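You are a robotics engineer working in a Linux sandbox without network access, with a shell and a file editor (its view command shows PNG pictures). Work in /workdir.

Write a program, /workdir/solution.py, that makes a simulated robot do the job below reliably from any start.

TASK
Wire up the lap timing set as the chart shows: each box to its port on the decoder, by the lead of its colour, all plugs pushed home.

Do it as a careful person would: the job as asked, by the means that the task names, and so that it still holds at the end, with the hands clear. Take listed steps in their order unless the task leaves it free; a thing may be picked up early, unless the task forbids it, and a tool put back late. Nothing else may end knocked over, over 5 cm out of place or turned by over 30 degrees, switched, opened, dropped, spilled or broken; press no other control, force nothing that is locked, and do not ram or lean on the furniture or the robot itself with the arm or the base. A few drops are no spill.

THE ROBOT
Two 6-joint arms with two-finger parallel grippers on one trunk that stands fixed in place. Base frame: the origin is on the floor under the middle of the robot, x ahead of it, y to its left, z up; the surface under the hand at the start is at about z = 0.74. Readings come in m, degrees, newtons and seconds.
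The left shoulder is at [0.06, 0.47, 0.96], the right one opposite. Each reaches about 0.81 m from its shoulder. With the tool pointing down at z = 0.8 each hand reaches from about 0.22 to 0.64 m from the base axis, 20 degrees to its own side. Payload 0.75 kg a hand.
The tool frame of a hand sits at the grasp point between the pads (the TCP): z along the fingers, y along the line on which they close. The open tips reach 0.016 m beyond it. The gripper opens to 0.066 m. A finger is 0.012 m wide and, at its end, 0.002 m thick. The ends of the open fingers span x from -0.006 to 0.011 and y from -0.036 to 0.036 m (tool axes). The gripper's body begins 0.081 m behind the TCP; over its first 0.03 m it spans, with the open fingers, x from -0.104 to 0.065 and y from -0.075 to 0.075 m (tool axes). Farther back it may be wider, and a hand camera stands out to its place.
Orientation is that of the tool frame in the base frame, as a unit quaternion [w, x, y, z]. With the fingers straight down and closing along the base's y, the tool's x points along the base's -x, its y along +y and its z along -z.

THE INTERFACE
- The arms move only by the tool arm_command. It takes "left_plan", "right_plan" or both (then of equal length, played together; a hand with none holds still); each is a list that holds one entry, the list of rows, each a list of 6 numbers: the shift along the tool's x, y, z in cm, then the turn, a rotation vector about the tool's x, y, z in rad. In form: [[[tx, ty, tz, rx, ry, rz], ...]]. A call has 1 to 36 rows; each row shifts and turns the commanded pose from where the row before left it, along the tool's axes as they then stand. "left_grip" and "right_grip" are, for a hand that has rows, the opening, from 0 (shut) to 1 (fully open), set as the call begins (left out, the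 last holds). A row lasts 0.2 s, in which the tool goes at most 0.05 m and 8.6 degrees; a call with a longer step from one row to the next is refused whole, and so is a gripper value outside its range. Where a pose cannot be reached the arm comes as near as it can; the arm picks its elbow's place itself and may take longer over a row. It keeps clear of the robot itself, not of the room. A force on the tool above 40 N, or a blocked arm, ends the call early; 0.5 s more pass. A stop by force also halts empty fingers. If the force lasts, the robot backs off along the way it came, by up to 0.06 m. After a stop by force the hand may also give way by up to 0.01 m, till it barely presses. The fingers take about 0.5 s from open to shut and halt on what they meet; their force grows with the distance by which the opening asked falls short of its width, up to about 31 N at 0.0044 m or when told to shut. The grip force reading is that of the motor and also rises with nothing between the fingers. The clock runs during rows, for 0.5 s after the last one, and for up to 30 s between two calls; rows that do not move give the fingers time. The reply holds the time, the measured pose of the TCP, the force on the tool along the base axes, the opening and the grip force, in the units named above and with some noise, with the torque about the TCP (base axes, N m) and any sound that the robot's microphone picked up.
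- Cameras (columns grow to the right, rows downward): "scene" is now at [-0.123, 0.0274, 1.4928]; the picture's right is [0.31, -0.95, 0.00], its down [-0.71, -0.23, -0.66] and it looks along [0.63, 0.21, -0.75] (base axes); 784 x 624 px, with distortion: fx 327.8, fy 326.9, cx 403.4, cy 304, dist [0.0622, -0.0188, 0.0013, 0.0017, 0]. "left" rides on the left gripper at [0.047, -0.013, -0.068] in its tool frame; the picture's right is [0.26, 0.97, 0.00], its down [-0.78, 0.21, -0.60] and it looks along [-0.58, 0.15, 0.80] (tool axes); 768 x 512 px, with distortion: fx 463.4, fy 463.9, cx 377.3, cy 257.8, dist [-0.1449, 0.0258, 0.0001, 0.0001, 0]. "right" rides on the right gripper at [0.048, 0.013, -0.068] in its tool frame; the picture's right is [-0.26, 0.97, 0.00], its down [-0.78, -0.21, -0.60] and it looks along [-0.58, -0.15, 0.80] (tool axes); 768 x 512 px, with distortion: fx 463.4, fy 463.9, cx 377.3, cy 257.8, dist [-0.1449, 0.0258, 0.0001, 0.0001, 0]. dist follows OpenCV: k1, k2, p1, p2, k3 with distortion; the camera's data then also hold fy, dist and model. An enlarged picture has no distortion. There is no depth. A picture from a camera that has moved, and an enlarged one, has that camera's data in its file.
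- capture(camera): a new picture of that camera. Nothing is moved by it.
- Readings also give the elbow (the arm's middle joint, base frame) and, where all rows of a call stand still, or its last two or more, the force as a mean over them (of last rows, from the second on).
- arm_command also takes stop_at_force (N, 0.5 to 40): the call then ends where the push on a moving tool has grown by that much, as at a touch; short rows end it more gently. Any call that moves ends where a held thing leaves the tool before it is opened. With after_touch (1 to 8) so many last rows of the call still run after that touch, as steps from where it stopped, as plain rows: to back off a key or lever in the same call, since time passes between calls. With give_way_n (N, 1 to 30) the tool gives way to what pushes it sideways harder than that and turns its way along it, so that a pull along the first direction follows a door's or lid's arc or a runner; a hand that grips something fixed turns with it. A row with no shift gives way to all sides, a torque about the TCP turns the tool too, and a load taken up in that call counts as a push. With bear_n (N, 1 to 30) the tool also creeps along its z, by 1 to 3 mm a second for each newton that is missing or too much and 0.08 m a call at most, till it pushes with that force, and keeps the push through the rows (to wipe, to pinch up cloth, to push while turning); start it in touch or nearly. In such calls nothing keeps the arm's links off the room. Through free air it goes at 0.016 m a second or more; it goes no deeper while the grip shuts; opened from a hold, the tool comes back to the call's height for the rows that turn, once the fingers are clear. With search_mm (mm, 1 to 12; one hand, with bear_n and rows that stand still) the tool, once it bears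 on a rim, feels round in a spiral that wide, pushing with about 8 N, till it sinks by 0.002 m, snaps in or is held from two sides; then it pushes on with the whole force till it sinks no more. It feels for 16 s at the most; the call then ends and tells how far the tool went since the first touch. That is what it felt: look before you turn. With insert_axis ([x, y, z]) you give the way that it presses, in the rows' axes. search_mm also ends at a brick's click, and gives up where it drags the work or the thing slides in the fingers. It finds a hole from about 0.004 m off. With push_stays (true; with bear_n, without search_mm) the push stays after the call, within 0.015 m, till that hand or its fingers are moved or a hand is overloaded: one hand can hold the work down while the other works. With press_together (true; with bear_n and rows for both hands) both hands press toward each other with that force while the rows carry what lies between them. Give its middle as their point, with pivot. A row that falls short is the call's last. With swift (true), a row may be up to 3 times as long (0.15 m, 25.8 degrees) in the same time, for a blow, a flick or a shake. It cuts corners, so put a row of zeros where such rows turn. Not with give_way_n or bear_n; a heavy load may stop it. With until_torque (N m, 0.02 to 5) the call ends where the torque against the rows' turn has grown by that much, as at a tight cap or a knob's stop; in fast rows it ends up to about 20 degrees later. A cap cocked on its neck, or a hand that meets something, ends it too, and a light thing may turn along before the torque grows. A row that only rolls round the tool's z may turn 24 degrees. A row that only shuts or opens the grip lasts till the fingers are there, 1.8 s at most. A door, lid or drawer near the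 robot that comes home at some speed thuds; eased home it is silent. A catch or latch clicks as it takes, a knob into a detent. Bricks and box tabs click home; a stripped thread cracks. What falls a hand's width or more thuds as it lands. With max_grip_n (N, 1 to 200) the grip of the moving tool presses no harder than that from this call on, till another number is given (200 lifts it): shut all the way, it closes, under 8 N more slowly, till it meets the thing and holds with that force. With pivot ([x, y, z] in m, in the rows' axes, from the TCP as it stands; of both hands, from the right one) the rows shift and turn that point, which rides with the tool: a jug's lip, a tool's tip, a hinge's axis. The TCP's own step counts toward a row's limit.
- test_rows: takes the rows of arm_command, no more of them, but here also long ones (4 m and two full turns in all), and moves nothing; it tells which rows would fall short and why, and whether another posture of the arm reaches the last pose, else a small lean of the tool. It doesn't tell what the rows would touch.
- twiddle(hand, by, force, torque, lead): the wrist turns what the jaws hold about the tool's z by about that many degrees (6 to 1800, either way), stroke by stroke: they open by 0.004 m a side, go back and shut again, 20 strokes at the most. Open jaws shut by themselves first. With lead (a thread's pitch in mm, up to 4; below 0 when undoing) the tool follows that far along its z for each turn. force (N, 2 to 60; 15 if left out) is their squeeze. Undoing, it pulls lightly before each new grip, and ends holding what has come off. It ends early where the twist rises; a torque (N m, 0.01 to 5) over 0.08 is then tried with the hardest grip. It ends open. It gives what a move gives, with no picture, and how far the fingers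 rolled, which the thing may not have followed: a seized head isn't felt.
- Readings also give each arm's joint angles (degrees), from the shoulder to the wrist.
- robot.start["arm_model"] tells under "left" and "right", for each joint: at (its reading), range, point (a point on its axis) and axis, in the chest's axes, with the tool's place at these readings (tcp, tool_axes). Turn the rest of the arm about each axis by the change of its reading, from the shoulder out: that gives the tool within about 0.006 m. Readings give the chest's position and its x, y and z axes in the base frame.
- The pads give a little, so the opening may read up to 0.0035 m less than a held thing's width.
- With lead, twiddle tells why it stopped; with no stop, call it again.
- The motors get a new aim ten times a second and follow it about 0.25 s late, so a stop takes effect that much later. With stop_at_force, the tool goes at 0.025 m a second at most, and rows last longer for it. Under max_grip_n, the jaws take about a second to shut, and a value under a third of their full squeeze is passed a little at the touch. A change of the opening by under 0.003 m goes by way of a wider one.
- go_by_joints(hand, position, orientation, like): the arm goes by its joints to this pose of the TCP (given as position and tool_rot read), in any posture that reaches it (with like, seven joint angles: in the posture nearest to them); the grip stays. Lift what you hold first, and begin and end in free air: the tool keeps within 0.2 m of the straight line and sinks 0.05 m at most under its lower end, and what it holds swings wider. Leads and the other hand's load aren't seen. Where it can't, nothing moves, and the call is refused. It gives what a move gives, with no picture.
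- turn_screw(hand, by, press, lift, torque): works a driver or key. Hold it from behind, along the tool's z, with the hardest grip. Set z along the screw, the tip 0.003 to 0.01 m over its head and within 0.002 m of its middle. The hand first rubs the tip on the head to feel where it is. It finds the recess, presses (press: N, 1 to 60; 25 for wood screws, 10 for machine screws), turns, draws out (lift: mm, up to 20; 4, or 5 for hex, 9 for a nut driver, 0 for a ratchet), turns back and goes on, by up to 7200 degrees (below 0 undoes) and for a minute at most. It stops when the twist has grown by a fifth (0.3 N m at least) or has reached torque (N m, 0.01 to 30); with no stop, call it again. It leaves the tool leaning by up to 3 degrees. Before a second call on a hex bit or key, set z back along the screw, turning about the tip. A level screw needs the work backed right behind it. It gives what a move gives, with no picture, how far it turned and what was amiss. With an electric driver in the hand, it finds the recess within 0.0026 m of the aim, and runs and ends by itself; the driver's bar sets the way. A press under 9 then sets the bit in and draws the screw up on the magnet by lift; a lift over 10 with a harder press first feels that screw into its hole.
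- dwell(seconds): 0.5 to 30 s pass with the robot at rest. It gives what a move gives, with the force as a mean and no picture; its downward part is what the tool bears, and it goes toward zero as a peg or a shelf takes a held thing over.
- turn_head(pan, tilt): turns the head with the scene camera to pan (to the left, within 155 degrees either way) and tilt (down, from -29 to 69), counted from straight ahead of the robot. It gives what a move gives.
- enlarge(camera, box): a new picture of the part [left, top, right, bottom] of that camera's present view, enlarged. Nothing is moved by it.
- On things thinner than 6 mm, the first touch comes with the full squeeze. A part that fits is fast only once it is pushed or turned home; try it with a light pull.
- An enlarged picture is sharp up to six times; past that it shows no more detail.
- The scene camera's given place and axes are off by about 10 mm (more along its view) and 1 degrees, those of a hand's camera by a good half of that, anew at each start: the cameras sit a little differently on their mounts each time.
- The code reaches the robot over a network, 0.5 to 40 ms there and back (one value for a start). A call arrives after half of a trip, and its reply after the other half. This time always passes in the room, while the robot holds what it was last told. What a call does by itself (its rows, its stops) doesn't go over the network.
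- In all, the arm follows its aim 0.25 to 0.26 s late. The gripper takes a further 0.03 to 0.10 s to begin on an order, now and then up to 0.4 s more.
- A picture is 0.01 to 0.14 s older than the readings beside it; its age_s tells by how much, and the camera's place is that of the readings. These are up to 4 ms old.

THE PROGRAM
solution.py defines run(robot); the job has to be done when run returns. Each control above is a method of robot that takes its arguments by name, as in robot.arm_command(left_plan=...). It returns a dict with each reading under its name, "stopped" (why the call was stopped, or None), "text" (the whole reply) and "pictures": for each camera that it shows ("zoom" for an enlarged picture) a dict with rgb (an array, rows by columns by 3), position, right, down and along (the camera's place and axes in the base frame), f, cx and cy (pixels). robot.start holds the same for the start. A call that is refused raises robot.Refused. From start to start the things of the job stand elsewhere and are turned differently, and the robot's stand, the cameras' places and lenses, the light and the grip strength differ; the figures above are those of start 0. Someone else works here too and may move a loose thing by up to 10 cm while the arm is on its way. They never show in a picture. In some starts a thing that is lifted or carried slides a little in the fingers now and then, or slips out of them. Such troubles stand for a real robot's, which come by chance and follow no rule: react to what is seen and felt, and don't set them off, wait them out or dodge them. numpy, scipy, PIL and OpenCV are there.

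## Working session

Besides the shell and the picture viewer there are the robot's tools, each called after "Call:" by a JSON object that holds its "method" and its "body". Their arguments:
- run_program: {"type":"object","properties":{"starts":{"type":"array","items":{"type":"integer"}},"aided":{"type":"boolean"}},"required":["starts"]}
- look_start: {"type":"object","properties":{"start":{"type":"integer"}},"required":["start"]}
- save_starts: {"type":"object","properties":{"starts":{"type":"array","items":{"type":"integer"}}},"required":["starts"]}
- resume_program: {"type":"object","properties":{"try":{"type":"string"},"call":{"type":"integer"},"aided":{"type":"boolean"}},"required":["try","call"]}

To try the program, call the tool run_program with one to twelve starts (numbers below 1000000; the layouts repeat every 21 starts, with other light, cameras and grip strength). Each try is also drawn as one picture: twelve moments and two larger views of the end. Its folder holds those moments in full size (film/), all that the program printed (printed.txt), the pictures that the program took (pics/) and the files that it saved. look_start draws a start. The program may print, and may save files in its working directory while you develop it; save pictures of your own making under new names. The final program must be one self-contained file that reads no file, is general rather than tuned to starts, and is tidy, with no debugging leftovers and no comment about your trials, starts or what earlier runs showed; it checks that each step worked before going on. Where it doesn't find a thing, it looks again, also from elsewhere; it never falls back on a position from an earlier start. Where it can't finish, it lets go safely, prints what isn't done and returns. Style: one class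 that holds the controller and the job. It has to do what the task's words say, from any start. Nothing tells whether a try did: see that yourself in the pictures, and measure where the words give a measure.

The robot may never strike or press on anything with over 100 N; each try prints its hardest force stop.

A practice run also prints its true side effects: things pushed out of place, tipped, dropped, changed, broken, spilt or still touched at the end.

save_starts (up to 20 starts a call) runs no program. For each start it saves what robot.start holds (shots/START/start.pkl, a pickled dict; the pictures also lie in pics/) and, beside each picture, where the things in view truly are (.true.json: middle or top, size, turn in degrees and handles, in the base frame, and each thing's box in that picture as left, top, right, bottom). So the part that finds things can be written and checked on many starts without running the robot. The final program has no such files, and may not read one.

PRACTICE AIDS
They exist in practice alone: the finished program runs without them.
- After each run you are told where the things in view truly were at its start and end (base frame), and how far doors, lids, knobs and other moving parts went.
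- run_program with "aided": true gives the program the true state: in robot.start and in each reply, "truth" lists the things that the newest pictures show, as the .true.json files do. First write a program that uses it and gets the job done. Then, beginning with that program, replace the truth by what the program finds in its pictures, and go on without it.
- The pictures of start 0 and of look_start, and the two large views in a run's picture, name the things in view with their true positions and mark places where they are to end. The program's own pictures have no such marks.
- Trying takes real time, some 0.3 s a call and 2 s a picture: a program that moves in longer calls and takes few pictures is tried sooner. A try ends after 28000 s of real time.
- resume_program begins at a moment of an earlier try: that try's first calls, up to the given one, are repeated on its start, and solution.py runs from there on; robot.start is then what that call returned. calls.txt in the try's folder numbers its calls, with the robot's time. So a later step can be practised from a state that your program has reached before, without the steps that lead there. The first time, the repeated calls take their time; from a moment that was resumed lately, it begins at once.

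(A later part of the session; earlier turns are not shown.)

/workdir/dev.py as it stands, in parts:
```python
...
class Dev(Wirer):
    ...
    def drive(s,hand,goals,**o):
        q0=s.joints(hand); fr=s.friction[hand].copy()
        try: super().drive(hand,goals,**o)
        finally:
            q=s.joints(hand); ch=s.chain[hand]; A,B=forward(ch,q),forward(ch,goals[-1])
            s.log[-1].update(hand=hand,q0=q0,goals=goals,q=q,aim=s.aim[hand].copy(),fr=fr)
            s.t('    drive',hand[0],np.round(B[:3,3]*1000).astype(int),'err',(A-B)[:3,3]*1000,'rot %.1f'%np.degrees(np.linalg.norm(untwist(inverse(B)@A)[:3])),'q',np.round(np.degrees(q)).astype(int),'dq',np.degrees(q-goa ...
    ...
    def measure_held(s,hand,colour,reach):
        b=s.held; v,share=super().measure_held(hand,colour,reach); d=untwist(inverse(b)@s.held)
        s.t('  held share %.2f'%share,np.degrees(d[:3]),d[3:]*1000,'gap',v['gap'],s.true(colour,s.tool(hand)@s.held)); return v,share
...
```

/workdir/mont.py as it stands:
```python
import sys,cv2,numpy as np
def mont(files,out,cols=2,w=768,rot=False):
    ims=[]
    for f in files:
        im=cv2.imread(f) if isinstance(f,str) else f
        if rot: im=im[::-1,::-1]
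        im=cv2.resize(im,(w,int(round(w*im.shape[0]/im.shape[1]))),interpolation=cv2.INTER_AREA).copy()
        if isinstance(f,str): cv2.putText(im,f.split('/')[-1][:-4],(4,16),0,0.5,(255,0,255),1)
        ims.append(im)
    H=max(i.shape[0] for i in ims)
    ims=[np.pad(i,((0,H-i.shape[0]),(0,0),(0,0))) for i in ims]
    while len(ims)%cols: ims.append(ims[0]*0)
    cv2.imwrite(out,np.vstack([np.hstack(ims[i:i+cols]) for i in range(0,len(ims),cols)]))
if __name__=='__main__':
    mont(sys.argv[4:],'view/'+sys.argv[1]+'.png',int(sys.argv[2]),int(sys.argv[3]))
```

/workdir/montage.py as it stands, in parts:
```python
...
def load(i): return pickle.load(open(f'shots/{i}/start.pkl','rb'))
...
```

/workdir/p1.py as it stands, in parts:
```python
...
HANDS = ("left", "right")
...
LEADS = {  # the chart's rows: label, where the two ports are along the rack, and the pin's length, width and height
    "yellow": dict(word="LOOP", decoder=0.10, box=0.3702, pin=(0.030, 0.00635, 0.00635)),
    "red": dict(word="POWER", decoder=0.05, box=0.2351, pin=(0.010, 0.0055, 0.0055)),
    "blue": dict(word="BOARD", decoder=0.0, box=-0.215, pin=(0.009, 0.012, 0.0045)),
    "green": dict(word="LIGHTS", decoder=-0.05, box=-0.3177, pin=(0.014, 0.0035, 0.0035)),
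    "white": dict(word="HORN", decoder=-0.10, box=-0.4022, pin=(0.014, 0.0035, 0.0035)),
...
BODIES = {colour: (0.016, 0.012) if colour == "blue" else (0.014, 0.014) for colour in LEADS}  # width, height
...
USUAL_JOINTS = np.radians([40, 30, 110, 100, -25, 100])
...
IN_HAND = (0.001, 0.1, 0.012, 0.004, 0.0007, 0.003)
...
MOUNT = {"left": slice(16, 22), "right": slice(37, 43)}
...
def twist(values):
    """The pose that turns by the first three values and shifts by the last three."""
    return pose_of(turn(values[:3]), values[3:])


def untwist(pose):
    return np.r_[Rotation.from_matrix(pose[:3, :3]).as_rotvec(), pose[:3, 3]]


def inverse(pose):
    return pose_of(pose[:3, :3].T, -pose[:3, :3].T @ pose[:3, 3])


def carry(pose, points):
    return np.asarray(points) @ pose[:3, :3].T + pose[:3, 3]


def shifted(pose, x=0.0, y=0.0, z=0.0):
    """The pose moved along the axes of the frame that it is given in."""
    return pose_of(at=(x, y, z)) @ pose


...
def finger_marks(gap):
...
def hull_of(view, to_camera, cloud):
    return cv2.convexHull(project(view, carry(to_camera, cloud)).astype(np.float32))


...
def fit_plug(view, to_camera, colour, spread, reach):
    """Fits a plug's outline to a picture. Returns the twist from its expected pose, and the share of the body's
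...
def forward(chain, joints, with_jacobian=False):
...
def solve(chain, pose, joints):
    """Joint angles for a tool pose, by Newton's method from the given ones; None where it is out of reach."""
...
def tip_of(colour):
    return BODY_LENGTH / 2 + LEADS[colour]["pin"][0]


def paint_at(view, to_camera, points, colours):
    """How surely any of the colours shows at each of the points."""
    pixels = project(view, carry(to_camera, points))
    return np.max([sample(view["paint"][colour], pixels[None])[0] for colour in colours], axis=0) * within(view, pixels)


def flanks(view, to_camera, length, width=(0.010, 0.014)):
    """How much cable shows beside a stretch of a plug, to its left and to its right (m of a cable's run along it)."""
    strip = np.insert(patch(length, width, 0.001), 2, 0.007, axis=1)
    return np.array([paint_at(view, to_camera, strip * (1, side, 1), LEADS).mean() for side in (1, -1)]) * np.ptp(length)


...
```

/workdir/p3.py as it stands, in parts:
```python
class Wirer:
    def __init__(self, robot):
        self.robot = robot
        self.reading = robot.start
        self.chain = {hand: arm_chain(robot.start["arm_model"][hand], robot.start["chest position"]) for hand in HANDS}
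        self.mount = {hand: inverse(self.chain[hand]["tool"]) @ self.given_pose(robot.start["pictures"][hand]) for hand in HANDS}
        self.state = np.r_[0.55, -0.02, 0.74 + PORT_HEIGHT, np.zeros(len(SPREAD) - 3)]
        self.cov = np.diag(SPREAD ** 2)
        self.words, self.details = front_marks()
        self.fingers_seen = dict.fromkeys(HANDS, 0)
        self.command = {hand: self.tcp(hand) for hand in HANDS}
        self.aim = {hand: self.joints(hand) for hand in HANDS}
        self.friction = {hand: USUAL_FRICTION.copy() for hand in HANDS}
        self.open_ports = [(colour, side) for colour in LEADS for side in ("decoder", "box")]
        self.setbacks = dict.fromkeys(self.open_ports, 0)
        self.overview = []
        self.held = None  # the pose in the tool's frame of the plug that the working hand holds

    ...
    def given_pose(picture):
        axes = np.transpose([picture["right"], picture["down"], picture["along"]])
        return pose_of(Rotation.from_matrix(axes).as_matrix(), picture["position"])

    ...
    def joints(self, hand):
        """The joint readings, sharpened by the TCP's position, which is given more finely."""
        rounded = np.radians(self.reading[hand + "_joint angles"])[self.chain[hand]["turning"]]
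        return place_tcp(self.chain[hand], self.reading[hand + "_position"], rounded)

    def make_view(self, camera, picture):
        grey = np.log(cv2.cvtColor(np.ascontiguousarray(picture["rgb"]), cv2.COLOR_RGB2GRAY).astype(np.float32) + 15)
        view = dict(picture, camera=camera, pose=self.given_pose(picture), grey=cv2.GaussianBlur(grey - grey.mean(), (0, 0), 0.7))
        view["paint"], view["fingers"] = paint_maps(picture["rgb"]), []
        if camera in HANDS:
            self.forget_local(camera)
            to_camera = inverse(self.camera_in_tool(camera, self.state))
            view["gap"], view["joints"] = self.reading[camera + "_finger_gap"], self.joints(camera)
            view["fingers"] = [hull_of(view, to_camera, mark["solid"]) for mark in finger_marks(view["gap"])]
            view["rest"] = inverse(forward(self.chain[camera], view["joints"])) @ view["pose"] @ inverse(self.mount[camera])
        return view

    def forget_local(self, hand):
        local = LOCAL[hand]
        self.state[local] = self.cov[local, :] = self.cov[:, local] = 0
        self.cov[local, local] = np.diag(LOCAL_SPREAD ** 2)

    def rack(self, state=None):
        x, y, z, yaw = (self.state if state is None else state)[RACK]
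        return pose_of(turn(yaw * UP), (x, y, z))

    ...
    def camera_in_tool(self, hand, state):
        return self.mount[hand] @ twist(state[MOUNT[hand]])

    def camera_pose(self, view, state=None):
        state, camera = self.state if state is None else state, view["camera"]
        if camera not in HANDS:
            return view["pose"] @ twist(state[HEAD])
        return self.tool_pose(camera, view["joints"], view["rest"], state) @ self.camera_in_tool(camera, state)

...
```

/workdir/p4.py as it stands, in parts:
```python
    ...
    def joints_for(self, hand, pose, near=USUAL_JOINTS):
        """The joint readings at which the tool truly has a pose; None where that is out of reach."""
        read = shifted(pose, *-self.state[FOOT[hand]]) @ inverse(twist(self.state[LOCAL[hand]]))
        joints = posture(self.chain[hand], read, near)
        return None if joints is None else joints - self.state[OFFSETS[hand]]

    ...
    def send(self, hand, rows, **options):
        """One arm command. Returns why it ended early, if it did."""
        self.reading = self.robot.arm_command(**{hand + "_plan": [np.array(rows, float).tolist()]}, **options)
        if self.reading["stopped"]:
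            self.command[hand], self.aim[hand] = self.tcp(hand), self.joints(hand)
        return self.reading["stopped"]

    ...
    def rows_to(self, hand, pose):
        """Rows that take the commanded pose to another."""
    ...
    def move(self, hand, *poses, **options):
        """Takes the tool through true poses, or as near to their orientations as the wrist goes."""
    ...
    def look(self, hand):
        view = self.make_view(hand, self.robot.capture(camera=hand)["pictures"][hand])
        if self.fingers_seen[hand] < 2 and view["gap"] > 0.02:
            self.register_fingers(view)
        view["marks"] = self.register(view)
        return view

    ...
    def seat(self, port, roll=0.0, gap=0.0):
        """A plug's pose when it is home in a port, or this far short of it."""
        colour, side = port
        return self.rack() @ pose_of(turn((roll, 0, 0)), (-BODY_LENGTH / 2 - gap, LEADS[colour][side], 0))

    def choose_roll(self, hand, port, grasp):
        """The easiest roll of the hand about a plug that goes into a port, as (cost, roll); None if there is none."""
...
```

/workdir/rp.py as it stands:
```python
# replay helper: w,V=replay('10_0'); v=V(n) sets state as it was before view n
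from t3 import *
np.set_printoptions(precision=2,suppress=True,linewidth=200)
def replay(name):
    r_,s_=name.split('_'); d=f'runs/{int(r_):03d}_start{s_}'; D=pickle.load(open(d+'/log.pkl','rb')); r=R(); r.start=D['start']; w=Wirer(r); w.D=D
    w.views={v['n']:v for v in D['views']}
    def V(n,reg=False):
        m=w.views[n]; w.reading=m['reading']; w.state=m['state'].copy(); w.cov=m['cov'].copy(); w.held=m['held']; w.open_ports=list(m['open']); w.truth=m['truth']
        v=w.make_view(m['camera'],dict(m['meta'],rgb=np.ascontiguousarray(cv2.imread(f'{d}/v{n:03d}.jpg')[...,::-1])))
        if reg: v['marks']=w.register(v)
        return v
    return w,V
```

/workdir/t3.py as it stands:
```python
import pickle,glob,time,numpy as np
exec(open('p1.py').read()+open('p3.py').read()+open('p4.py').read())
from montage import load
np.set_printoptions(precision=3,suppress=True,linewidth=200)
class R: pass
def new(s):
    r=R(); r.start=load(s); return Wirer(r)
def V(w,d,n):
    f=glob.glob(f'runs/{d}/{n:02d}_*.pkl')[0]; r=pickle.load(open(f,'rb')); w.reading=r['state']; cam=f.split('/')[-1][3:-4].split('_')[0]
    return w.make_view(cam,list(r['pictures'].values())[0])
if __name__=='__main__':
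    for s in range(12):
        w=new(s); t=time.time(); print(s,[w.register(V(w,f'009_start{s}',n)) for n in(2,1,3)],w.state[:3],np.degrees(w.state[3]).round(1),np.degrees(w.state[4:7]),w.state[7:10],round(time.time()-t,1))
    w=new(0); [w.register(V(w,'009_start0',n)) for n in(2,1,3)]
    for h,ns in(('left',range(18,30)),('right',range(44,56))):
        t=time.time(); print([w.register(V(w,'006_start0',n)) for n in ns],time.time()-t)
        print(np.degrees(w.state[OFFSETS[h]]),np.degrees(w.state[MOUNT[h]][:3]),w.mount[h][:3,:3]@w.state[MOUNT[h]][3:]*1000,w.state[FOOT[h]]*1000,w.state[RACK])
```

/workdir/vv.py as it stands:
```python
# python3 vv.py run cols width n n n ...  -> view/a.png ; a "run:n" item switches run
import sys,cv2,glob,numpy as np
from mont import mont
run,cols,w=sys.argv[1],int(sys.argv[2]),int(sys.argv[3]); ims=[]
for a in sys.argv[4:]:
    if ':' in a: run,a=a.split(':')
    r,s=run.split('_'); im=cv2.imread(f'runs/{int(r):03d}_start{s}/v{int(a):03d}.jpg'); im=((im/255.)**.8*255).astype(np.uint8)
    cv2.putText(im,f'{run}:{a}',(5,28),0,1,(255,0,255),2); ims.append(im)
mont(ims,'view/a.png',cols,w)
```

```bash
cd /workdir; cat > k4.py <<'E'
from rp import *
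w,V=replay('10_1')
print([list(l['rep']) for l in w.D['log'] if l['call']=='capture'][1])
for h in HANDS:
    print(h,'start mount',w.mount[h][:3,3]*1000, {k:v for k,v in w.D['start']['pictures'][h].items() if k!='rgb' and k not in('dist',)})
    for n,m in list(w.views.items())[:110]:
        if m['camera']!=h or (n>40 and n%3): continue
        w.reading=m['reading']; T=forward(w.chain[h],w.joints(h)); G=w.given_pose(m['meta']); r=inverse(T)@G@inverse(w.mount[h])
        print(n,'cam in tool',(inverse(T)@G)[:3,3]*1000,'rot',np.degrees(untwist(r)[:3]),'base-frame',(G-T@w.mount[h])[:3,3]*1000,'tcp rot',np.degrees(untwist(inverse(T)@w.tcp(h))[:3]),'q',np.degrees(w.joints(h)).round(0))
E
python3 k4.py | cut -c1-260
```

```text
['stopped', 'text', 'taken', 'truth']
left start mount [ 47.26 -13.35 -67.64] {'position': array([0.28, 0.11, 1.12]), 'right': array([-0.26,  0.97,  0.01]), 'down': array([0.78, 0.2 , 0.59]), 'along': array([ 0.57,  0.16, -0.81]), 'f': 463.4, 'cx': 377.3, 'cy': 257.8, 'fy': 463.9, 'model': 'radial
9 cam in tool [ 47.47 -12.05 -67.59] rot [-0.03 -0.07  0.  ] base-frame [ 0.18 -1.3   0.12] tcp rot [-0.01 -0.02  0.01] q [ 52.  23. 106. 117. -38.  99.]
11 cam in tool [ 47.55 -11.96 -67.42] rot [ 0.02 -0.12 -0.03] base-frame [ 0.32 -1.4   0.08] tcp rot [-0.   -0.05 -0.  ] q [ 69.  36.  88. 106. -59. 111.]
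13 cam in tool [ 47.2  -11.77 -67.85] rot [-0.02 -0.09  0.07] base-frame [ 0.22 -1.58 -0.03] tcp rot [0.08 0.02 0.08] q [ 56.  14. 125.  98. -58. 130.]
15 cam in tool [ 47.6  -12.04 -67.32] rot [-0.06 -0.04 -0.06] base-frame [-0.38 -1.33  0.06] tcp rot [ 0.06  0.07 -0.03] q [ 38.  14. 131.  10. -22. 171.]
17 cam in tool [ 47.49 -12.15 -67.93] rot [-0.06 -0.11 -0.  ] base-frame [ 0.34 -1.16  0.32] tcp rot [ 0.01  0.01 -0.04] q [ 61.  35.  89. 123. -63. 110.]
19 cam in tool [ 47.64 -11.57 -68.12] rot [-0.05 -0.06  0.04] base-frame [ 0.26 -1.77  0.55] tcp rot [ 0.03 -0.03  0.01] q [ 36.  20. 122. 102. -30. 113.]
21 cam in tool [ 47.54 -11.99 -67.37] rot [-0.04 -0.09 -0.06] base-frame [ 0.12 -1.41 -0.06] tcp rot [ 0.05 -0.03 -0.08] q [ 55.  39.  85. 128. -36.  82.]
66 cam in tool [ 47.35 -11.89 -67.5 ] rot [-0.03 -0.13 -0.03] base-frame [ 0.77 -1.24 -0.11] tcp rot [-0.05 -0.09 -0.06] q [ 56.  43.  87. 131. -57. 111.]
75 cam in tool [ 47.7  -11.97 -67.78] rot [ 0.01 -0.07  0.01] base-frame [ 0.22 -1.39  0.34] tcp rot [-0.04 -0.06  0.05] q [ 59.  43.  83. 128. -44.  93.]
90 cam in tool [ 47.34 -11.97 -67.83] rot [-0.04 -0.08  0.07] base-frame [-0.07 -1.38  0.16] tcp rot [-0.04 -0.08  0.07] q [ 55.  45.  81. 127. -43.  91.]
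117 cam in tool [ 47.23 -12.19 -67.89] rot [-0.02 -0.03  0.1 ] base-frame [ 0.82 -0.84  0.13] tcp rot [-0.09 -0.    0.1 ] q [ 54.  40.  82. 143. -77. 121.]
174 cam in tool [ 47.27 -11.57 -67.9 ] rot [-0.08 -0.09  0.05] base-frame [ 0.44 -1.73  0.14] tcp rot [-0.08 -0.07  0.08] q [ 40.  15. 130. 111. -37. 117.]
186 cam in tool [ 47.5  -11.73 -67.53] rot [-0.05 -0.08  0.03] base-frame [ 0.2  -1.63  0.04] tcp rot [ 0.08 -0.1   0.04] q [ 30.  19. 133.  65. -20. 138.]
219 cam in tool [ 47.04 -11.89 -67.68] rot [-0.07 -0.1  -0.02] base-frame [ 0.17 -1.45 -0.17] tcp rot [-0.03 -0.09  0.03] q [ 38.  19. 123. 111. -34. 110.]
234 cam in tool [ 47.6  -11.84 -67.53] rot [-0.04 -0.06 -0.01] base-frame [ 0.3  -1.51  0.08] tcp rot [-0.04 -0.07  0.14] q [ 60.  53.  64. 134. -51.  84.]
264 cam in tool [ 46.82 -12.54 -68.  ] rot [ 0.08 -0.06 -0.01] base-frame [ 0.61 -0.77 -0.04] tcp rot [ 0.1  -0.05 -0.11] q [ 40.  30. 103. 144. -73. 131.]
273 cam in tool [ 47.47 -12.09 -67.43] rot [-0.04 -0.09  0.09] base-frame [ 0.27 -1.26 -0.07] tcp rot [ 0.02 -0.02  0.16] q [ 46.  30. 110. 107. -30. 107.]
309 cam in tool [ 47.79 -12.03 -67.24] rot [-0.08 -0.03  0.03] base-frame [-0.53 -1.37 -0.02] tcp rot [-0.02 -0.    0.07] q [ 52.  40.  93. 151.  -8.  31.]
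right start mount [ 47.9   12.33 -68.1 ] {'position': array([ 0.31, -0.2 ,  1.11]), 'right': array([ 0.25,  0.97, -0.01]), 'down': array([ 0.78, -0.2 ,  0.59]), 'along': array([ 0.57, -0.16, -0.81]), 'f': 463.4, 'cx': 377.3, 'cy': 257.8, 'fy': 463.9, 'model': 
24 cam in tool [ 47.21  12.96 -68.21] rot [ 0.01 -0.14 -0.  ] base-frame [-0.57 -0.64 -0.4 ] tcp rot [ 0.03 -0.11 -0.03] q [ 42.  12. 123. 105. -30. 106.]
26 cam in tool [ 47.77  13.26 -68.47] rot [ 0.07 -0.07 -0.04] base-frame [-0.42 -0.9   0.11] tcp rot [ 0.09 -0.02  0.  ] q [ 63.  22. 113.  95. -56. 125.]
28 cam in tool [ 47.59  13.03 -68.09] rot [ 0.03 -0.12 -0.01] base-frame [-0.33 -0.64 -0.24] tcp rot [ 0.11 -0.06  0.03] q [ 44.   3. 144.  83. -54. 139.]
30 cam in tool [ 47.27  12.35 -68.34] rot [ 0.04 -0.13 -0.11] base-frame [-0.46 -0.34 -0.35] tcp rot [ 0.02 -0.06 -0.02] q [ 20.   7. 144. 156.  24.  13.]
32 cam in tool [ 47.21  12.99 -68.66] rot [ 0.   -0.04 -0.11] base-frame [-1.05 -0.29 -0.14] tcp rot [ 0.1   0.06 -0.03] q [ 55.  22. 113. 114. -56. 120.]
34 cam in tool [ 47.27  13.02 -68.29] rot [-0.   -0.1  -0.06] base-frame [-0.71 -0.57 -0.26] tcp rot [-0.04 -0.06 -0.07] q [ 20.  13. 135.  76. -24. 128.]
36 cam in tool [ 47.2   12.69 -68.29] rot [ 0.   -0.13 -0.12] base-frame [-0.58 -0.46 -0.31] tcp rot [ 0.04 -0.1  -0.13] q [ 47.  27. 109. 109. -29.  99.]
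42 cam in tool [ 47.36  12.99 -68.03] rot [ 0.   -0.1  -0.11] base-frame [-0.23 -0.72 -0.38] tcp rot [ 0.01 -0.04 -0.03] q [ 28.  13. 132.  71. -14. 121.]
51 cam in tool [ 46.96  12.63 -68.15] rot [-0.02 -0.15 -0.06] base-frame [-0.69 -0.43 -0.56] tcp rot [ 0.01 -0.1  -0.07] q [ 29.  13. 132.  77. -15. 118.]
132 cam in tool [ 47.35  12.61 -68.21] rot [ 0.06 -0.07 -0.13] base-frame [-0.56 -0.01 -0.27] tcp rot [ 0.07  0.   -0.1 ] q [ 34.  15. 152.  83. -39. 156.]
153 cam in tool [ 47.26  12.85 -68.35] rot [ 0.04 -0.09 -0.06] base-frame [-0.46 -0.69 -0.22] tcp rot [ 0.    0.06 -0.06] q [ 38.  24. 129.  52. -21. 145.]
162 cam in tool [ 47.41  12.93 -68.33] rot [ 0.   -0.09 -0.11] base-frame [-0.53 -0.6  -0.07] tcp rot [-0.01 -0.01  0.01] q [ 56.  44.  81. 131. -46.  87.]
207 cam in tool [ 47.24  12.85 -68.28] rot [ 0.03 -0.11 -0.05] base-frame [-0.66 -0.49 -0.25] tcp rot [-0.07 -0.02  0.06] q [ 36.  23. 121. 101. -25. 110.]
285 cam in tool [ 47.11  13.09 -68.27] rot [-0.   -0.08 -0.06] base-frame [-0.8  -0.69 -0.35] tcp rot [-0.   -0.01 -0.06] q [ 37.   6. 145.  89. -29. 127.]
294 cam in tool [ 47.22  12.85 -68.43] rot [-0.03 -0.08 -0.11] base-frame [-0.74 -0.54 -0.07] tcp rot [-0.04 -0.02 -0.1 ] q [ 53.  38.  94. 131. -39.  87.]
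348 cam in tool [ 47.32  12.83 -68.62] rot [ 0.02 -0.07 -0.08] base-frame [-0.7  -0.6   0.03] tcp rot [ 0.06  0.03 -0.04] q [ 50.  33. 110. 102. -28. 110.]
```

```bash
cd /workdir; python3 - <<'E'
import re
s=open('p3.py').read()
s=s.replace('''        self.mount = {hand: inverse(self.chain[hand]["tool"]) @ self.given_pose(robot.start["pictures"][hand]) for hand in HANDS}
''','''        self.mount = {}
''')
s=s.replace('''            self.forget_local(camera)
            to_camera = inverse(self.camera_in_tool(camera, self.state))
            view["gap"], view["joints"] = self.reading[camera + "_finger_gap"], self.joints(camera)
            view["fingers"] = [hull_of(view, to_camera, mark["solid"]) for mark in finger_marks(view["gap"])]
            view["rest"] = inverse(forward(self.chain[camera], view["joints"])) @ view["pose"] @ inverse(self.mount[camera])
''','''            self.forget_local(camera)
            view["gap"], view["joints"] = self.reading[camera + "_finger_gap"], self.joints(camera)
            on_tool = inverse(forward(self.chain[camera], view["joints"])) @ view["pose"]
            view["rest"] = on_tool @ inverse(self.mount.setdefault(camera, on_tool))
            to_camera = inverse(self.camera_in_tool(camera, self.state))
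            view["fingers"] = [hull_of(view, to_camera, mark["solid"]) for mark in finger_marks(view["gap"])]
''')
open('p3.py','w').write(s)
E
cat > ins.py <<'E'
# insertion experiments on a resumed moment of run 10
from dev import *
K3=np.array([215.,280.,230.])
class X(Dev):
    def nudge(s,hand,pose,point,force=None,gain=1.0):
        ch=s.chain[hand]; tool,q=s.tool(hand),s.joints(hand)
        wrist=s.joints_for(hand,pose,q)[3:]
        J=forward(ch,q,True)[1]; L=J[3:]+np.cross(J[:3].T,tool[:3,:3]@point).T
        err=carry(pose,point)-carry(tool,point)
        step=np.linalg.solve(L[:,:3],gain*err-L[:,3:]@(wrist-s.aim[hand][3:]))
        if force is None: return s.drive(hand,[np.r_[q[:3]+step,wrist]])
        sag,play=s.friction[hand]
        s.aim[hand]=np.r_[q[:3]+step+sag+play*np.clip(step/0.001,-1,1)+L[:,:3].T@force/K3,wrist]
        a=s.command[hand]; b=forward(ch,s.aim[hand]); mid=a@twist(untwist(inverse(a)@b)/2)
        return s.send(hand,s.rows_to(hand,mid)+s.rows_to(hand,b)+[np.zeros(6)])
def restore(robot,name,n,hand):
    D=pickle.load(open(f'/workdir/runs/{name}/log.pkl','rb')); now=robot.start; robot.start=D['start']
    w=X(robot); w.reading=now; v=[v for v in D['views'] if v['n']==n+1][0]
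    w.state,w.cov,w.held,w.open_ports=v['state'].copy(),v['cov'].copy(),v['held'],v['open']; w.fingers_seen=dict(left=2,right=2)
    l=D['log'][n-1]; w.aim[hand]=l['aim']; w.command[hand]=forward(w.chain[hand],l['aim']); w.friction[hand]=l['fr'].copy()
    # old mount convention: shift the foot so that tool() agrees with the camera
    old=inverse(w.chain[hand]['tool'])@w.given_pose(D['start']['pictures'][hand])
    new=inverse(forward(w.chain[hand],w.joints(hand)))@w.given_pose(v['meta'])
    w.mount[hand]=new; w.state[MOUNT[hand]]=untwist(inverse(new)@old@twist(w.state[MOUNT[hand]]))
    R0=new@inverse(old); w.chain[hand]=dict(w.chain[hand]); 
    tp=w.tool_pose
    w.mount[hand]=old; w.state[MOUNT[hand]]=v['state'][MOUNT[hand]]
    w.tool=lambda h:tp(h,w.joints(h),R0,w.state)
    jf=w.joints_for; w.joints_for=lambda h,p,near=USUAL_JOINTS:jf(h,p@inverse(R0),near)
    return w
def trials(w,hand,port,dzs,F=6,start=3.0,step=(1,-1.2),log=print):
    c=port[0]; pin=LEADS[c]['pin'][0]; side=1 if hand=='left' else -1; out=[]
    roll=w.choose_roll(hand,port,inverse(w.held))[1]; R=w.rack()[:3,:3]
    def tool(x,y,z): return shifted(w.seat(port,roll,pin),*(R@(x,y,z))/1000)@inverse(w.held)
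    def tip(): return (carry(inverse(w.rack())@w.tool(hand)@w.held,(tip_of(c),0,0))-(0,LEADS[c][port[1]],0))*1000
    for i,dz in enumerate(dzs):
        if i%4==0: w.move(hand,tool(-26,0,12)); w.measure_held(hand,c,30)
        pt=carry(w.held,(tip_of(c),0,0)); n0=w.robot.n
        w.move(hand,tool(-10,side*start,dz))
        for x in(-6,-3): w.nudge(hand,tool(x,side*start,dz),pt,gain=.9)
        path=[tip()]
        w.nudge(hand,tool(-.5,side*start,dz),pt,R@(F/2,0,0)); path.append(tip()); Fs=[]
        for k in range(8):
            t=path[-1]
            if t[0]>3 or side*t[1]<-3.5: break
            st=w.nudge(hand,tool(t[0]+step[0],t[1]+side*step[1],dz if t[0]<1 else t[2]),pt,R@(F,-.3*F*side,0)); path.append(tip()); Fs.append(int(np.linalg.norm(w.reading[hand+'_wrist_force'])))
            if st: Fs.append('STOP'); break
        log('dz',dz,'IN ' if path[-1][0]>3 else 'out',' '.join('(%.1f %.1f %.1f)'%tuple(p) for p in path),Fs,w.reading.get('heard',''))
        t=tip(); w.move(hand,tool(-6,t[1],t[2]))
E
cat > solution.py <<'E'
import sys; sys.path.insert(0,'/workdir')
from ins import *
def run(robot):
    w=restore(robot,'010_start1',315,'left')
    trials(w,'left',('red','decoder'),[0,0,0,1.5,-1.5,3,-3,0,-1.5,1.5,0,0])
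E
```

```text
(no output)
```

Call:
{"method": "resume_program", "body": {"try": "010_start1", "call": 315}}

```text
start 1: the program ran to its end; ended at 564 s after 92 calls; force stops 8, the hardest at 40 N; side effects: tm power lead b is still touched; picture: runs/014_start1/film.png
truly, at the start (base frame, m): yellow lead middle [0.338, 0.115, 0.743]; yellow plug middle [0.434, 0.197, 0.747], turned -64.0 degrees; yellow plug middle [0.462, 0.139, 0.747], turned -64.0 degrees; red lead middle [0.341, 0.308, 0.743]; red plug middle [0.439, 0.372, 0.747], turned -73.0 degrees; red plug middle [0.457, 0.311, 0.747], turned -73.0 degrees; blue lead middle [0.347, -0.282, 0.743]; blue plug middle [0.448, -0.236, 0.746], turned -72.0 degrees; blue plug middle [0.467, -0.297, 0.746], turned -72.0 degrees; green lead middle [0.254, -0.375, 0.74]; green plug middle [0.37, -0.359, 0.747], turned -97.0 degrees; green plug middle [0.363, -0.42, 0.747], turned -97.0 degrees; white lead middle [0.342, -0.128, 0.743]; white plug middle [0.449, -0.078, 0.747], turned -81.0 degrees; white plug middle [0.46, -0.141, 0.747], turned -81.0 degrees
truly, at the end (base frame, m): yellow lead middle [0.352, 0.187, 0.747]; yellow plug middle [0.476, 0.201, 0.747], turned -79.0 degrees; yellow plug middle [0.46, 0.127, 0.748], turned -115.0 degrees; red lead middle [0.403, 0.116, 0.764]; red plug middle [0.497, 0.005, 0.791], turned -92.0 degrees; blue lead middle [0.411, -0.147, 0.76]; blue plug middle [0.514, -0.05, 0.786], turned -89.0 degrees; blue plug middle [0.514, -0.265, 0.785], turned -90.0 degrees; green lead middle [0.416, -0.235, 0.763]; green plug middle [0.517, -0.1, 0.785], turned -90.0 degrees; green plug middle [0.517, -0.368, 0.785], turned -90.0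 degrees; white lead middle [0.342, -0.128, 0.743]; white plug middle [0.449, -0.078, 0.747], turned -81.0 degrees; white plug middle [0.46, -0.141, 0.747], turned -81.0 degrees; wiring chart middle [0.829, -0.027, 0.933], turned -93.0 degrees
dz 0 IN  (-3.2 2.7 -0.1) (1.5 5.7 0.7) (1.6 5.1 0.5) (1.9 3.7 0.6) (2.0 2.4 0.5) (2.1 0.7 -0.0) (3.0 -0.3 -0.6) [11, 26, 30, 25, 25] 
dz 0 IN  (-3.1 1.0 1.1) (1.7 5.0 0.7) (1.6 3.3 0.6) (2.0 1.7 0.6) (2.7 -0.7 -0.1) (2.8 -0.5 -0.8) (3.2 -0.7 -0.7) [27, 26, 27, 24, 10] 
dz 0 IN  (-3.7 3.8 1.0) (1.4 3.4 2.2) (2.4 -0.1 1.2) (4.3 -0.8 0.3) [25, 29] 
dz 1.5 IN  (-2.6 3.0 2.8) (1.6 4.5 2.5) (1.9 2.8 2.7) (2.9 -0.0 1.9) (5.2 -0.5 1.2) [18, 26, 29] 
dz -1.5 IN  (-3.3 3.6 -1.1) (2.3 4.0 -0.9) (2.5 2.7 -0.1) (2.6 1.5 0.1) (3.2 -0.1 -0.3) [23, 23, 23] 
dz 3 IN  (-3.6 3.0 3.0) (2.4 6.5 4.3) (3.2 4.7 5.3) [24] 
dz -3 IN  (-3.1 2.8 -3.4) (2.7 5.1 -1.5) (3.3 2.9 -0.9) [24] 
dz 0 IN  (-4.0 1.8 0.7) (3.0 4.4 1.2) (3.5 2.1 1.4) [28] 
dz -1.5 IN  (-3.9 1.4 -0.9) (2.6 5.6 -0.5) (2.9 4.2 0.1) (3.2 2.8 0.7) [10, 27] 
dz 1.5 IN  (-4.1 4.5 1.7) (2.8 2.9 2.8) (3.1 -0.7 2.5) [27] 
dz 0 IN  (-2.6 2.0 1.1) (2.7 5.3 0.9) (3.0 3.8 1.3) (3.0 2.8 1.7) [25, 13] 
dz 0 IN  (-2.5 2.2 1.6) (3.0 4.0 1.9) []
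```

```bash
cd /workdir
cat >> ins.py <<'E'
def trials2(w,hand,port,dzs,F=6,start=1.5,step=(1,-1.2),log=print,look=3):
    c=port[0]; pin=LEADS[c]['pin'][0]; side=1 if hand=='left' else -1
    roll=w.choose_roll(hand,port,inverse(w.held))[1]; R=w.rack()[:3,:3]
    def tool(x,y,z): return shifted(w.seat(port,roll,pin),*(R@(x,y,z))/1000)@inverse(w.held)
    def tip(): return (carry(inverse(w.rack())@w.tool(hand)@w.held,(tip_of(c),0,0))-(0,LEADS[c][port[1]],0))*1000
    def note(tag=''): 
        path.append(tip()); txt.append('%s(%.1f %.1f %.1f|%d%s%s)'%(tag,*path[-1],np.linalg.norm(w.reading[hand+'_wrist_force']),' '+w.reading['heard'] if w.reading.get('heard') else '',' STOP' if w.reading['stopped'] else ''))
    for i,dz in enumerate(dzs):
        if i%look==0:
            w.move(hand,tool(-26,0,12)); b=w.held; w.measure_held(hand,c,30); d=untwist(inverse(b)@w.held); log('   held',np.degrees(d[1:3]),d[3:]*1000)
        pt=carry(w.held,(tip_of(c),0,0)); path=[]; txt=[]
        w.move(hand,tool(-10,side*start,dz))
        for x in(-6,-3): w.nudge(hand,tool(x,side*start,dz),pt,gain=.9)
        note(); w.nudge(hand,tool(0,side*start,dz),pt,R@(F/2,0,0)); note(); touch=path[-1][0]; caught=False
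        for k in range(8):
            t=path[-1]
            w.nudge(hand,tool(t[0]+step[0],t[1]+side*step[1],dz),pt,R@(F,-.3*F*side,0)); note(); u=path[-1]
            if k==0 and abs(u[1])>1.5: touch=u[0]
            caught=u[0]-touch>1.0 or (side*(t[1]-u[1])<.4 and abs(u[1])<2.5)
            if caught or side*u[1]<-3.5: break
        f=9; snap=False
        while caught and f<=24 and len(path)<34:
            t=path[-1]; w.nudge(hand,tool(t[0]+1.2,t[1],t[2]),pt,R@(f,0,0)); note(str(f)); u=path[-1]
            if 'snap' in w.reading.get('heard',''): snap=True; break
            if u[0]-t[0]<.6: f+=3
            if f>15 and u[0]-touch<2: break
        log('dz',dz,'SNAP' if snap else 'stall' if caught else 'miss',' '.join(txt))
        f=5; txt=[]
        while path[-1][0]>1 and len(txt)<25:
            t=path[-1]; w.nudge(hand,tool(t[0]-1.5,t[1],t[2]),pt,R@(-f if t[0]>touch+2 else 0,0,0)); note(str(f))
            if t[0]-path[-1][0]<.6: f=min(f+4,25)
        if snap: log('      pull',len(txt),txt[-1])
        t=tip(); w.move(hand,tool(-7,t[1],t[2]))
E
cat > solution.py <<'E'
import sys; sys.path.insert(0,'/workdir')
from ins import *
def run(robot):
    w=restore(robot,'010_start1',315,'left')
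    trials2(w,'left',('red','decoder'),[1,0,2,-1,3,1,-2,4],look=1)
E
```

```text
(no output)
```

Call:
{"method": "resume_program", "body": {"try": "010_start1", "call": 315}}

```text
start 1: the program ran to its end; ended at 629 s after 148 calls; force stops 7, the hardest at 40 N; side effects: tm power lead b is still touched; picture: runs/015_start1/film.png
truly, at the start (base frame, m): yellow lead middle [0.338, 0.115, 0.743]; yellow plug middle [0.434, 0.197, 0.747], turned -64.0 degrees; yellow plug middle [0.462, 0.139, 0.747], turned -64.0 degrees; red lead middle [0.341, 0.308, 0.743]; red plug middle [0.439, 0.372, 0.747], turned -73.0 degrees; red plug middle [0.457, 0.311, 0.747], turned -73.0 degrees; blue lead middle [0.347, -0.282, 0.743]; blue plug middle [0.448, -0.236, 0.746], turned -72.0 degrees; blue plug middle [0.467, -0.297, 0.746], turned -72.0 degrees; green lead middle [0.254, -0.375, 0.74]; green plug middle [0.37, -0.359, 0.747], turned -97.0 degrees; green plug middle [0.363, -0.42, 0.747], turned -97.0 degrees; white lead middle [0.342, -0.128, 0.743]; white plug middle [0.449, -0.078, 0.747], turned -81.0 degrees; white plug middle [0.46, -0.141, 0.747], turned -81.0 degrees
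truly, at the end (base frame, m): yellow lead middle [0.351, 0.184, 0.747]; yellow plug middle [0.46, 0.127, 0.748], turned -113.0 degrees; red lead middle [0.404, 0.109, 0.76]; red plug middle [0.515, 0.185, 0.785], turned -90.0 degrees; red plug middle [0.497, -0.008, 0.792], turned -91.0 degrees; blue lead middle [0.411, -0.147, 0.76]; blue plug middle [0.514, -0.05, 0.786], turned -89.0 degrees; blue plug middle [0.514, -0.265, 0.785], turned -90.0 degrees; green lead middle [0.416, -0.235, 0.763]; green plug middle [0.517, -0.1, 0.785], turned -90.0 degrees; green plug middle [0.517, -0.368, 0.785], turned -90.0 degrees; white lead middle [0.342, -0.128, 0.743]; white plug middle [0.449, -0.078, 0.747], turned -81.0 degrees; white plug middle [0.46, -0.141, 0.747], turned -81.0 degrees; wiring chart middle [0.829, -0.027, 0.933], turned -93.0 degrees
   held [-1.8  0.1] [-0.2  0.1  0.3]
dz 1 SNAP (-2.6 0.8 0.3|21) (1.4 4.3 0.4|17) (1.8 3.4 1.9|21) (1.8 2.1 1.4|25) (2.6 -0.2 0.3|26) (4.0 -0.5 -0.3|28) 9(5.5 -0.3 -0.4|8) 9(5.9 -0.3 -0.4|30) 12(6.2 -0.3 -0.6|30) 15(8.2 -0.0 -0.6|29) 15(10.5 -0.3 -0.6|31 snap)
      pull 5 17(-14.5 -15.9 -2.5|17 pop)
   held [2.3 0.4] [-0.1  0.1  0.1]
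dz 0 SNAP (-4.1 1.9 0.8|16) (1.1 3.3 1.1|21) (1.5 1.3 0.3|22) (3.3 -0.3 -0.8|26) 9(5.4 -0.1 -0.7|26) 9(6.5 -0.1 -0.7|34) 9(8.0 -0.2 -0.6|31) 9(10.0 -0.1 -0.7|31 snap)
      pull 3 9(0.9 -0.5 -0.6|20 pop)
   held [-3.1  0.9] [-0.1 -0.  -0.1]
dz 2 SNAP (-3.9 1.4 1.9|21) (1.2 1.6 2.6|22) (3.3 0.2 1.6|15) 9(5.5 0.2 1.4|24) 9(6.0 0.1 1.4|32) 12(7.0 0.1 1.1|35) 12(10.1 0.2 1.2|36 snap)
      pull 5 17(0.9 -0.9 1.5|18 pop)
   held [ 5.4 -0.6] [-0.  -0.  -0.3]
dz -1 SNAP (-3.4 -0.3 -0.1|21) (0.9 1.5 1.1|21) (2.2 -0.0 -0.2|22) 9(4.2 0.3 -0.3|25) 9(5.0 0.1 -0.4|25) 9(5.4 -0.0 -0.5|30) 12(6.4 -0.0 -0.5|31) 12(9.2 0.2 -0.5|30 snap)
      pull 7 17(-4.7 -6.0 -1.9|11)
   held [-8.1  1.6] [ 1.7 -0.5 -3.3]
dz 3 SNAP (-4.0 2.7 3.2|20) (2.4 1.8 3.4|20) (3.6 -1.1 1.0|27) 9(6.9 -0.7 0.1|37) 9(7.4 -0.8 -0.4|17 STOP) 12(7.5 -0.5 -0.8|12) 15(8.0 -0.4 -2.0|16 STOP) 18(8.4 -0.1 -2.0|13) 21(10.9 -0.5 -2.3|0 snap STOP)
      pull 9 21(0.6 -6.2 -0.7|14)
   held [2.  0.7] [-0.7 -0.1  1.6]
dz 1 SNAP (-3.7 0.7 1.8|20) (1.9 1.7 0.8|20) (3.8 0.2 -0.2|12) 9(6.0 0.1 -0.4|34) 9(7.1 0.1 -0.8|19) 9(7.1 0.0 -0.8|7 STOP) 12(7.4 0.4 -0.9|10) 15(9.0 0.0 -1.0|16 STOP) 15(9.3 0.1 -0.9|17) 18(10.5 -0.1 -1.4|3 snap STOP)
      pull 4 13(-11.0 -11.2 -1.9|17 pop)
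   held [-0.6 -0.9] [ 0.1 -0.2 -0.5]
dz -2 SNAP (-3.4 1.8 -2.0|21) (2.2 3.1 -2.0|21) (3.4 -0.1 -0.7|23) 9(5.3 -0.1 -0.9|26) 9(5.9 -0.1 -1.0|27) 12(6.5 0.0 -0.9|30) 12(7.3 0.1 -1.2|33) 12(7.8 -0.3 -1.4|38) 15(11.0 -0.3 -1.5|1 snap STOP)
      pull 6 21(-3.0 -5.7 -4.6|25)
   held [ 7.  -1.9] [-0.9  0.7  2.9]
dz 4 miss (-3.2 0.6 4.7|20) (1.0 3.6 4.7|24) (1.1 2.8 4.4|21) (1.3 1.6 4.2|21) (1.2 -1.2 4.4|28) (1.3 -4.5 4.6|30)
```

```bash
cd /workdir
grep -B1 HOOKED runs/010_start0/trace.txt | grep held | awk '{print $1}' | xargs; grep -B1 HOOKED runs/010_start1/trace.txt | grep held | awk '{print $1}' | xargs; python3 vv.py 10_0 4 400 111 117 139 162 183 204 10_1:53 119 186 353 355 359
```

```text
139 162 183 204
53 71 119 182 186 230 355 359 411 415 476 497 579 609[ WARN:0@0.139] global loadsave.cpp:275 findDecoder imread_('runs/010_start1/v353.jpg'): can't open/read file: check file path/integrity
Traceback (most recent call last):
  File "/workdir/vv.py", line 7, in <module>
    r,s=run.split('_'); im=cv2.imread(f'runs/{int(r):03d}_start{s}/v{int(a):03d}.jpg'); im=((im/255.)**.8*255).astype(np.uint8)
                                                                                             ~~^~~~~
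TypeError: unsupported operand type(s) for /: 'NoneType' and 'float'
```

```bash
cd /workdir; python3 vv.py 10_0 4 400 111 117 139 162 183 204 10_1:53 71 119 182 186 230 355 411 476 497
```

```text
(no output)
```

View /workdir/view/a.png

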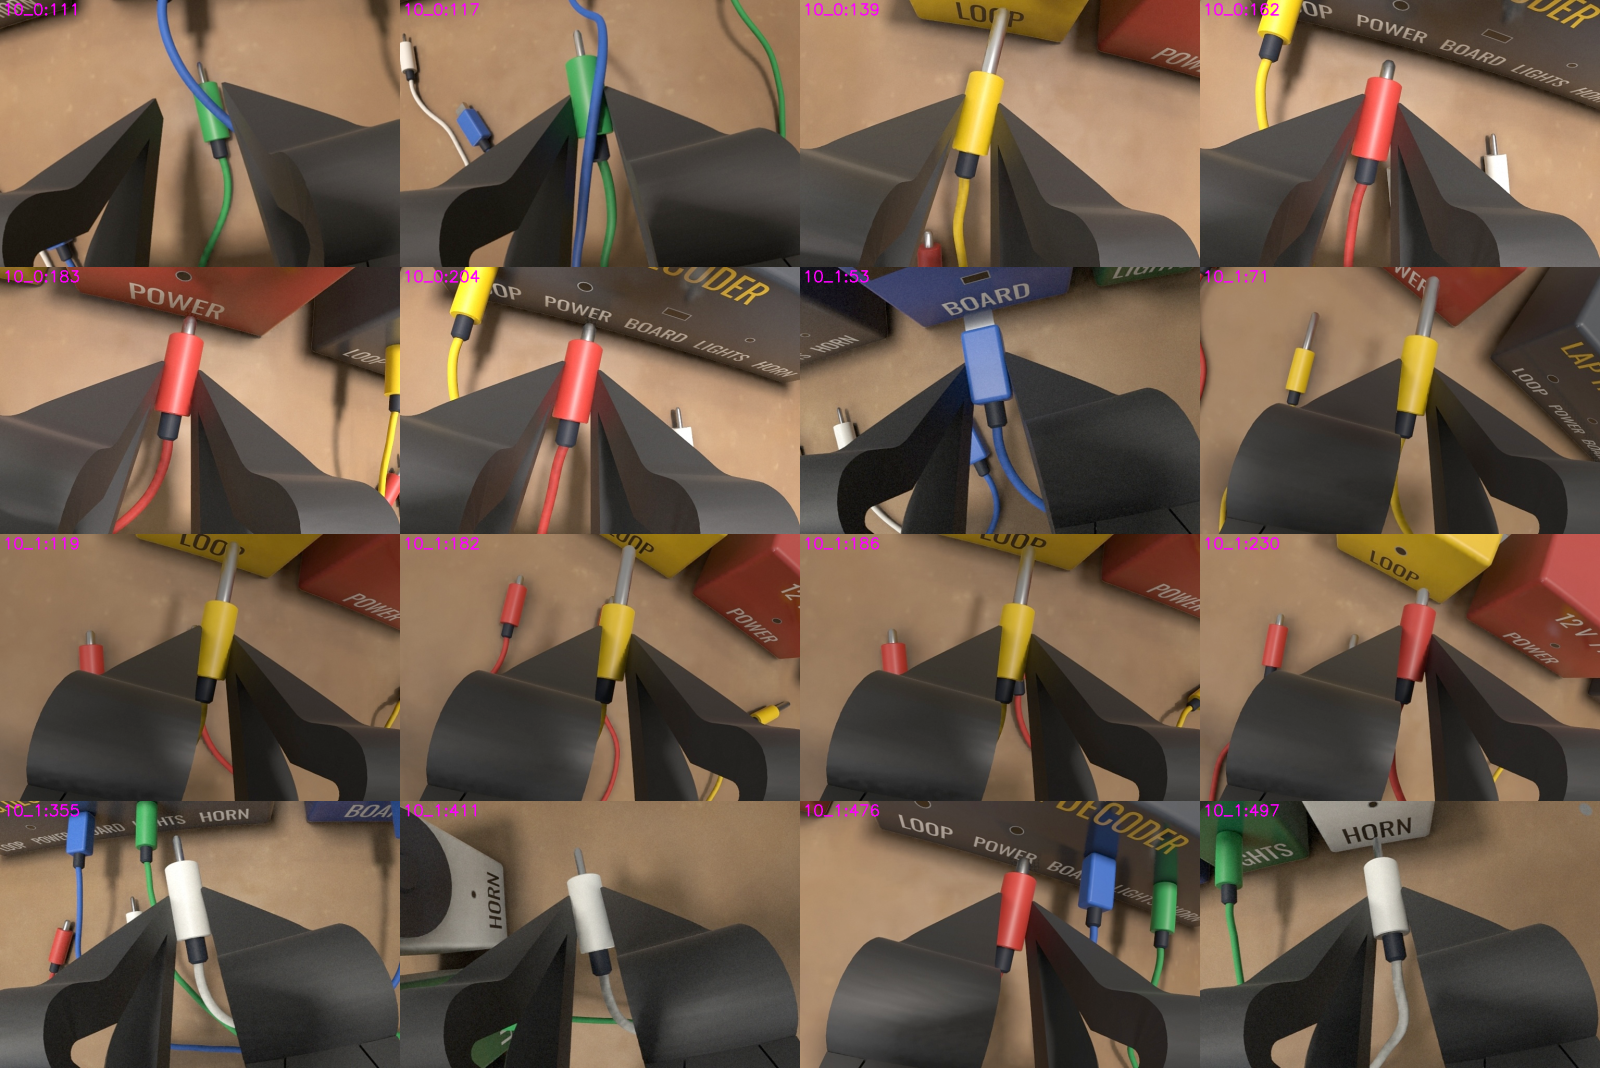

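```bash
cd /workdir; python3 - <<'E'
s=open('p1.py').read()
s=s.replace('''def flanks(view''','''def overlaid(view, to_camera, colour):
    """The places along a plug at which another lead's cable lies over it. The steel pin would pass for white."""
    places, others = [], set(LEADS) - {colour}
    for length, half, height, colours in (((-0.013, 0.013), 0.004, BODIES[colour][1] / 2, others),
                                          ((0.018, tip_of(colour) - 0.001), 0.001, 0.002, others - {"white"})):
        for x in np.arange(*length, 0.001):
            points = np.array([(x, y, height) for y in np.linspace(-half, half, 9)])
            foreign = (paint_at(view, to_camera, points, colours) > 0.9) & (paint_at(view, to_camera, points, [colour]) < 0.3)
            if foreign.mean() > (0.3 if half > 0.002 else 0.7):
                places.append(x)
    return np.array(places)


def flanks(view''')
open('p1.py','w').write(s)
E
cat > k5.py <<'E'
from rp import *
for name in('10_0','10_1'):
    w,V=replay(name); out=[]
    for h in HANDS: w.mount[h]=inverse(w.chain[h]['tool'])@w.given_pose(w.D['start']['pictures'][h])
    for n,m in w.views.items():
        if m['held'] is None: continue
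        v=V(n); h=v['camera']; P=w.camera_pose(v)@inverse(w.camera_in_tool(h,w.state))@w.held
        c,t=min(((t['name'].split()[0],t) for t in w.truth if t['name'].endswith('plug')),key=lambda a:np.linalg.norm(a[1]['centre']-P[:3,3]))
        T=inverse(w.camera_in_tool(h,w.state))@w.held; sh,share=fit_plug(v,T,c,IN_HAND,45)
        o=overlaid(v,T@twist(sh),c); out.append(f"{n}{c[0]}:{share:.2f}"+(f"[{len(o)}:{o[0]*1000:.0f}..{o[-1]*1000:.0f}]" if len(o) else ''))
    print(name,' '.join(out))
E
time python3 k5.py; tail -2 runs/010_start1/printed.txt | cut -c1-400
```

```text
10_0 50y:0.82 52y:0.92 72g:0.86 74g:0.88 96b:0.81 98b:0.71 117g:0.47[11:-13..-3] 137y:0.81 139y:0.92 160r:0.89 162r:0.79 181r:0.71 183r:0.88 202r:0.81 204r:0.74 224r:0.92 226r:0.87 248w:0.84 250w:0.81 259w:0.53
10_1 51b:0.75 53b:0.78 71y:0.72 73y:0.87 75y:0.85 82y:0.92 90y:0.72 117y:0.83 119y:0.84 137g:0.66 139g:0.77 160b:0.85 162b:0.84 182y:0.80 184y:0.74 186y:0.91 205b:0.88 207b:0.76 230r:0.77 232r:0.85 234r:0.74 239r:0.81 248r:0.86 271r:0.84 273r:0.80 292g:0.82 294g:0.88 314r:0.74 316r:0.83 322r:0.89 329r:0.87 355w:0.88 357w:0.73 359w:0.87 390w:0.78 392w:0.84 411w:0.93 413w:0.93 415w:0.79 433y:0.72 435y:0.69 441y:0.00 448y:0.00 474r:0.78 476r:0.87 495w:0.80 497w:0.72 515r:0.78 517r:0.63 537w:0.63 555y:0.88 557y:0.91 577w:0.65 579w:0.73 607w:0.49 609w:0.65
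Not done: the white lead is not plugged into the box.
40:bbR!+hook 62:ydL!+hook+miss+miss+miss 108:ybL!+hook 128:gbR 149:bdR 172:ybL!+hook+hook 195:bbR 217:rdL!+hook+miss+miss+miss 262:rbL 283:gdR 305:rdL!+miss+miss+miss 344:wbR!+hook+hook 368:wdR! 379:wdR 401:wbR!+hook+hook 424:ydL!+miss+miss+miss 463:rdL!+hook 485:wbR!+hook 506:rdR 526:wbR! 546:ydL 567:wbR!+hook 589:ybS! 597:wbR!+hook | calls 615 cpu 93
real	0m8.909s
user	0m8.668s
sys	0m0.308s
```

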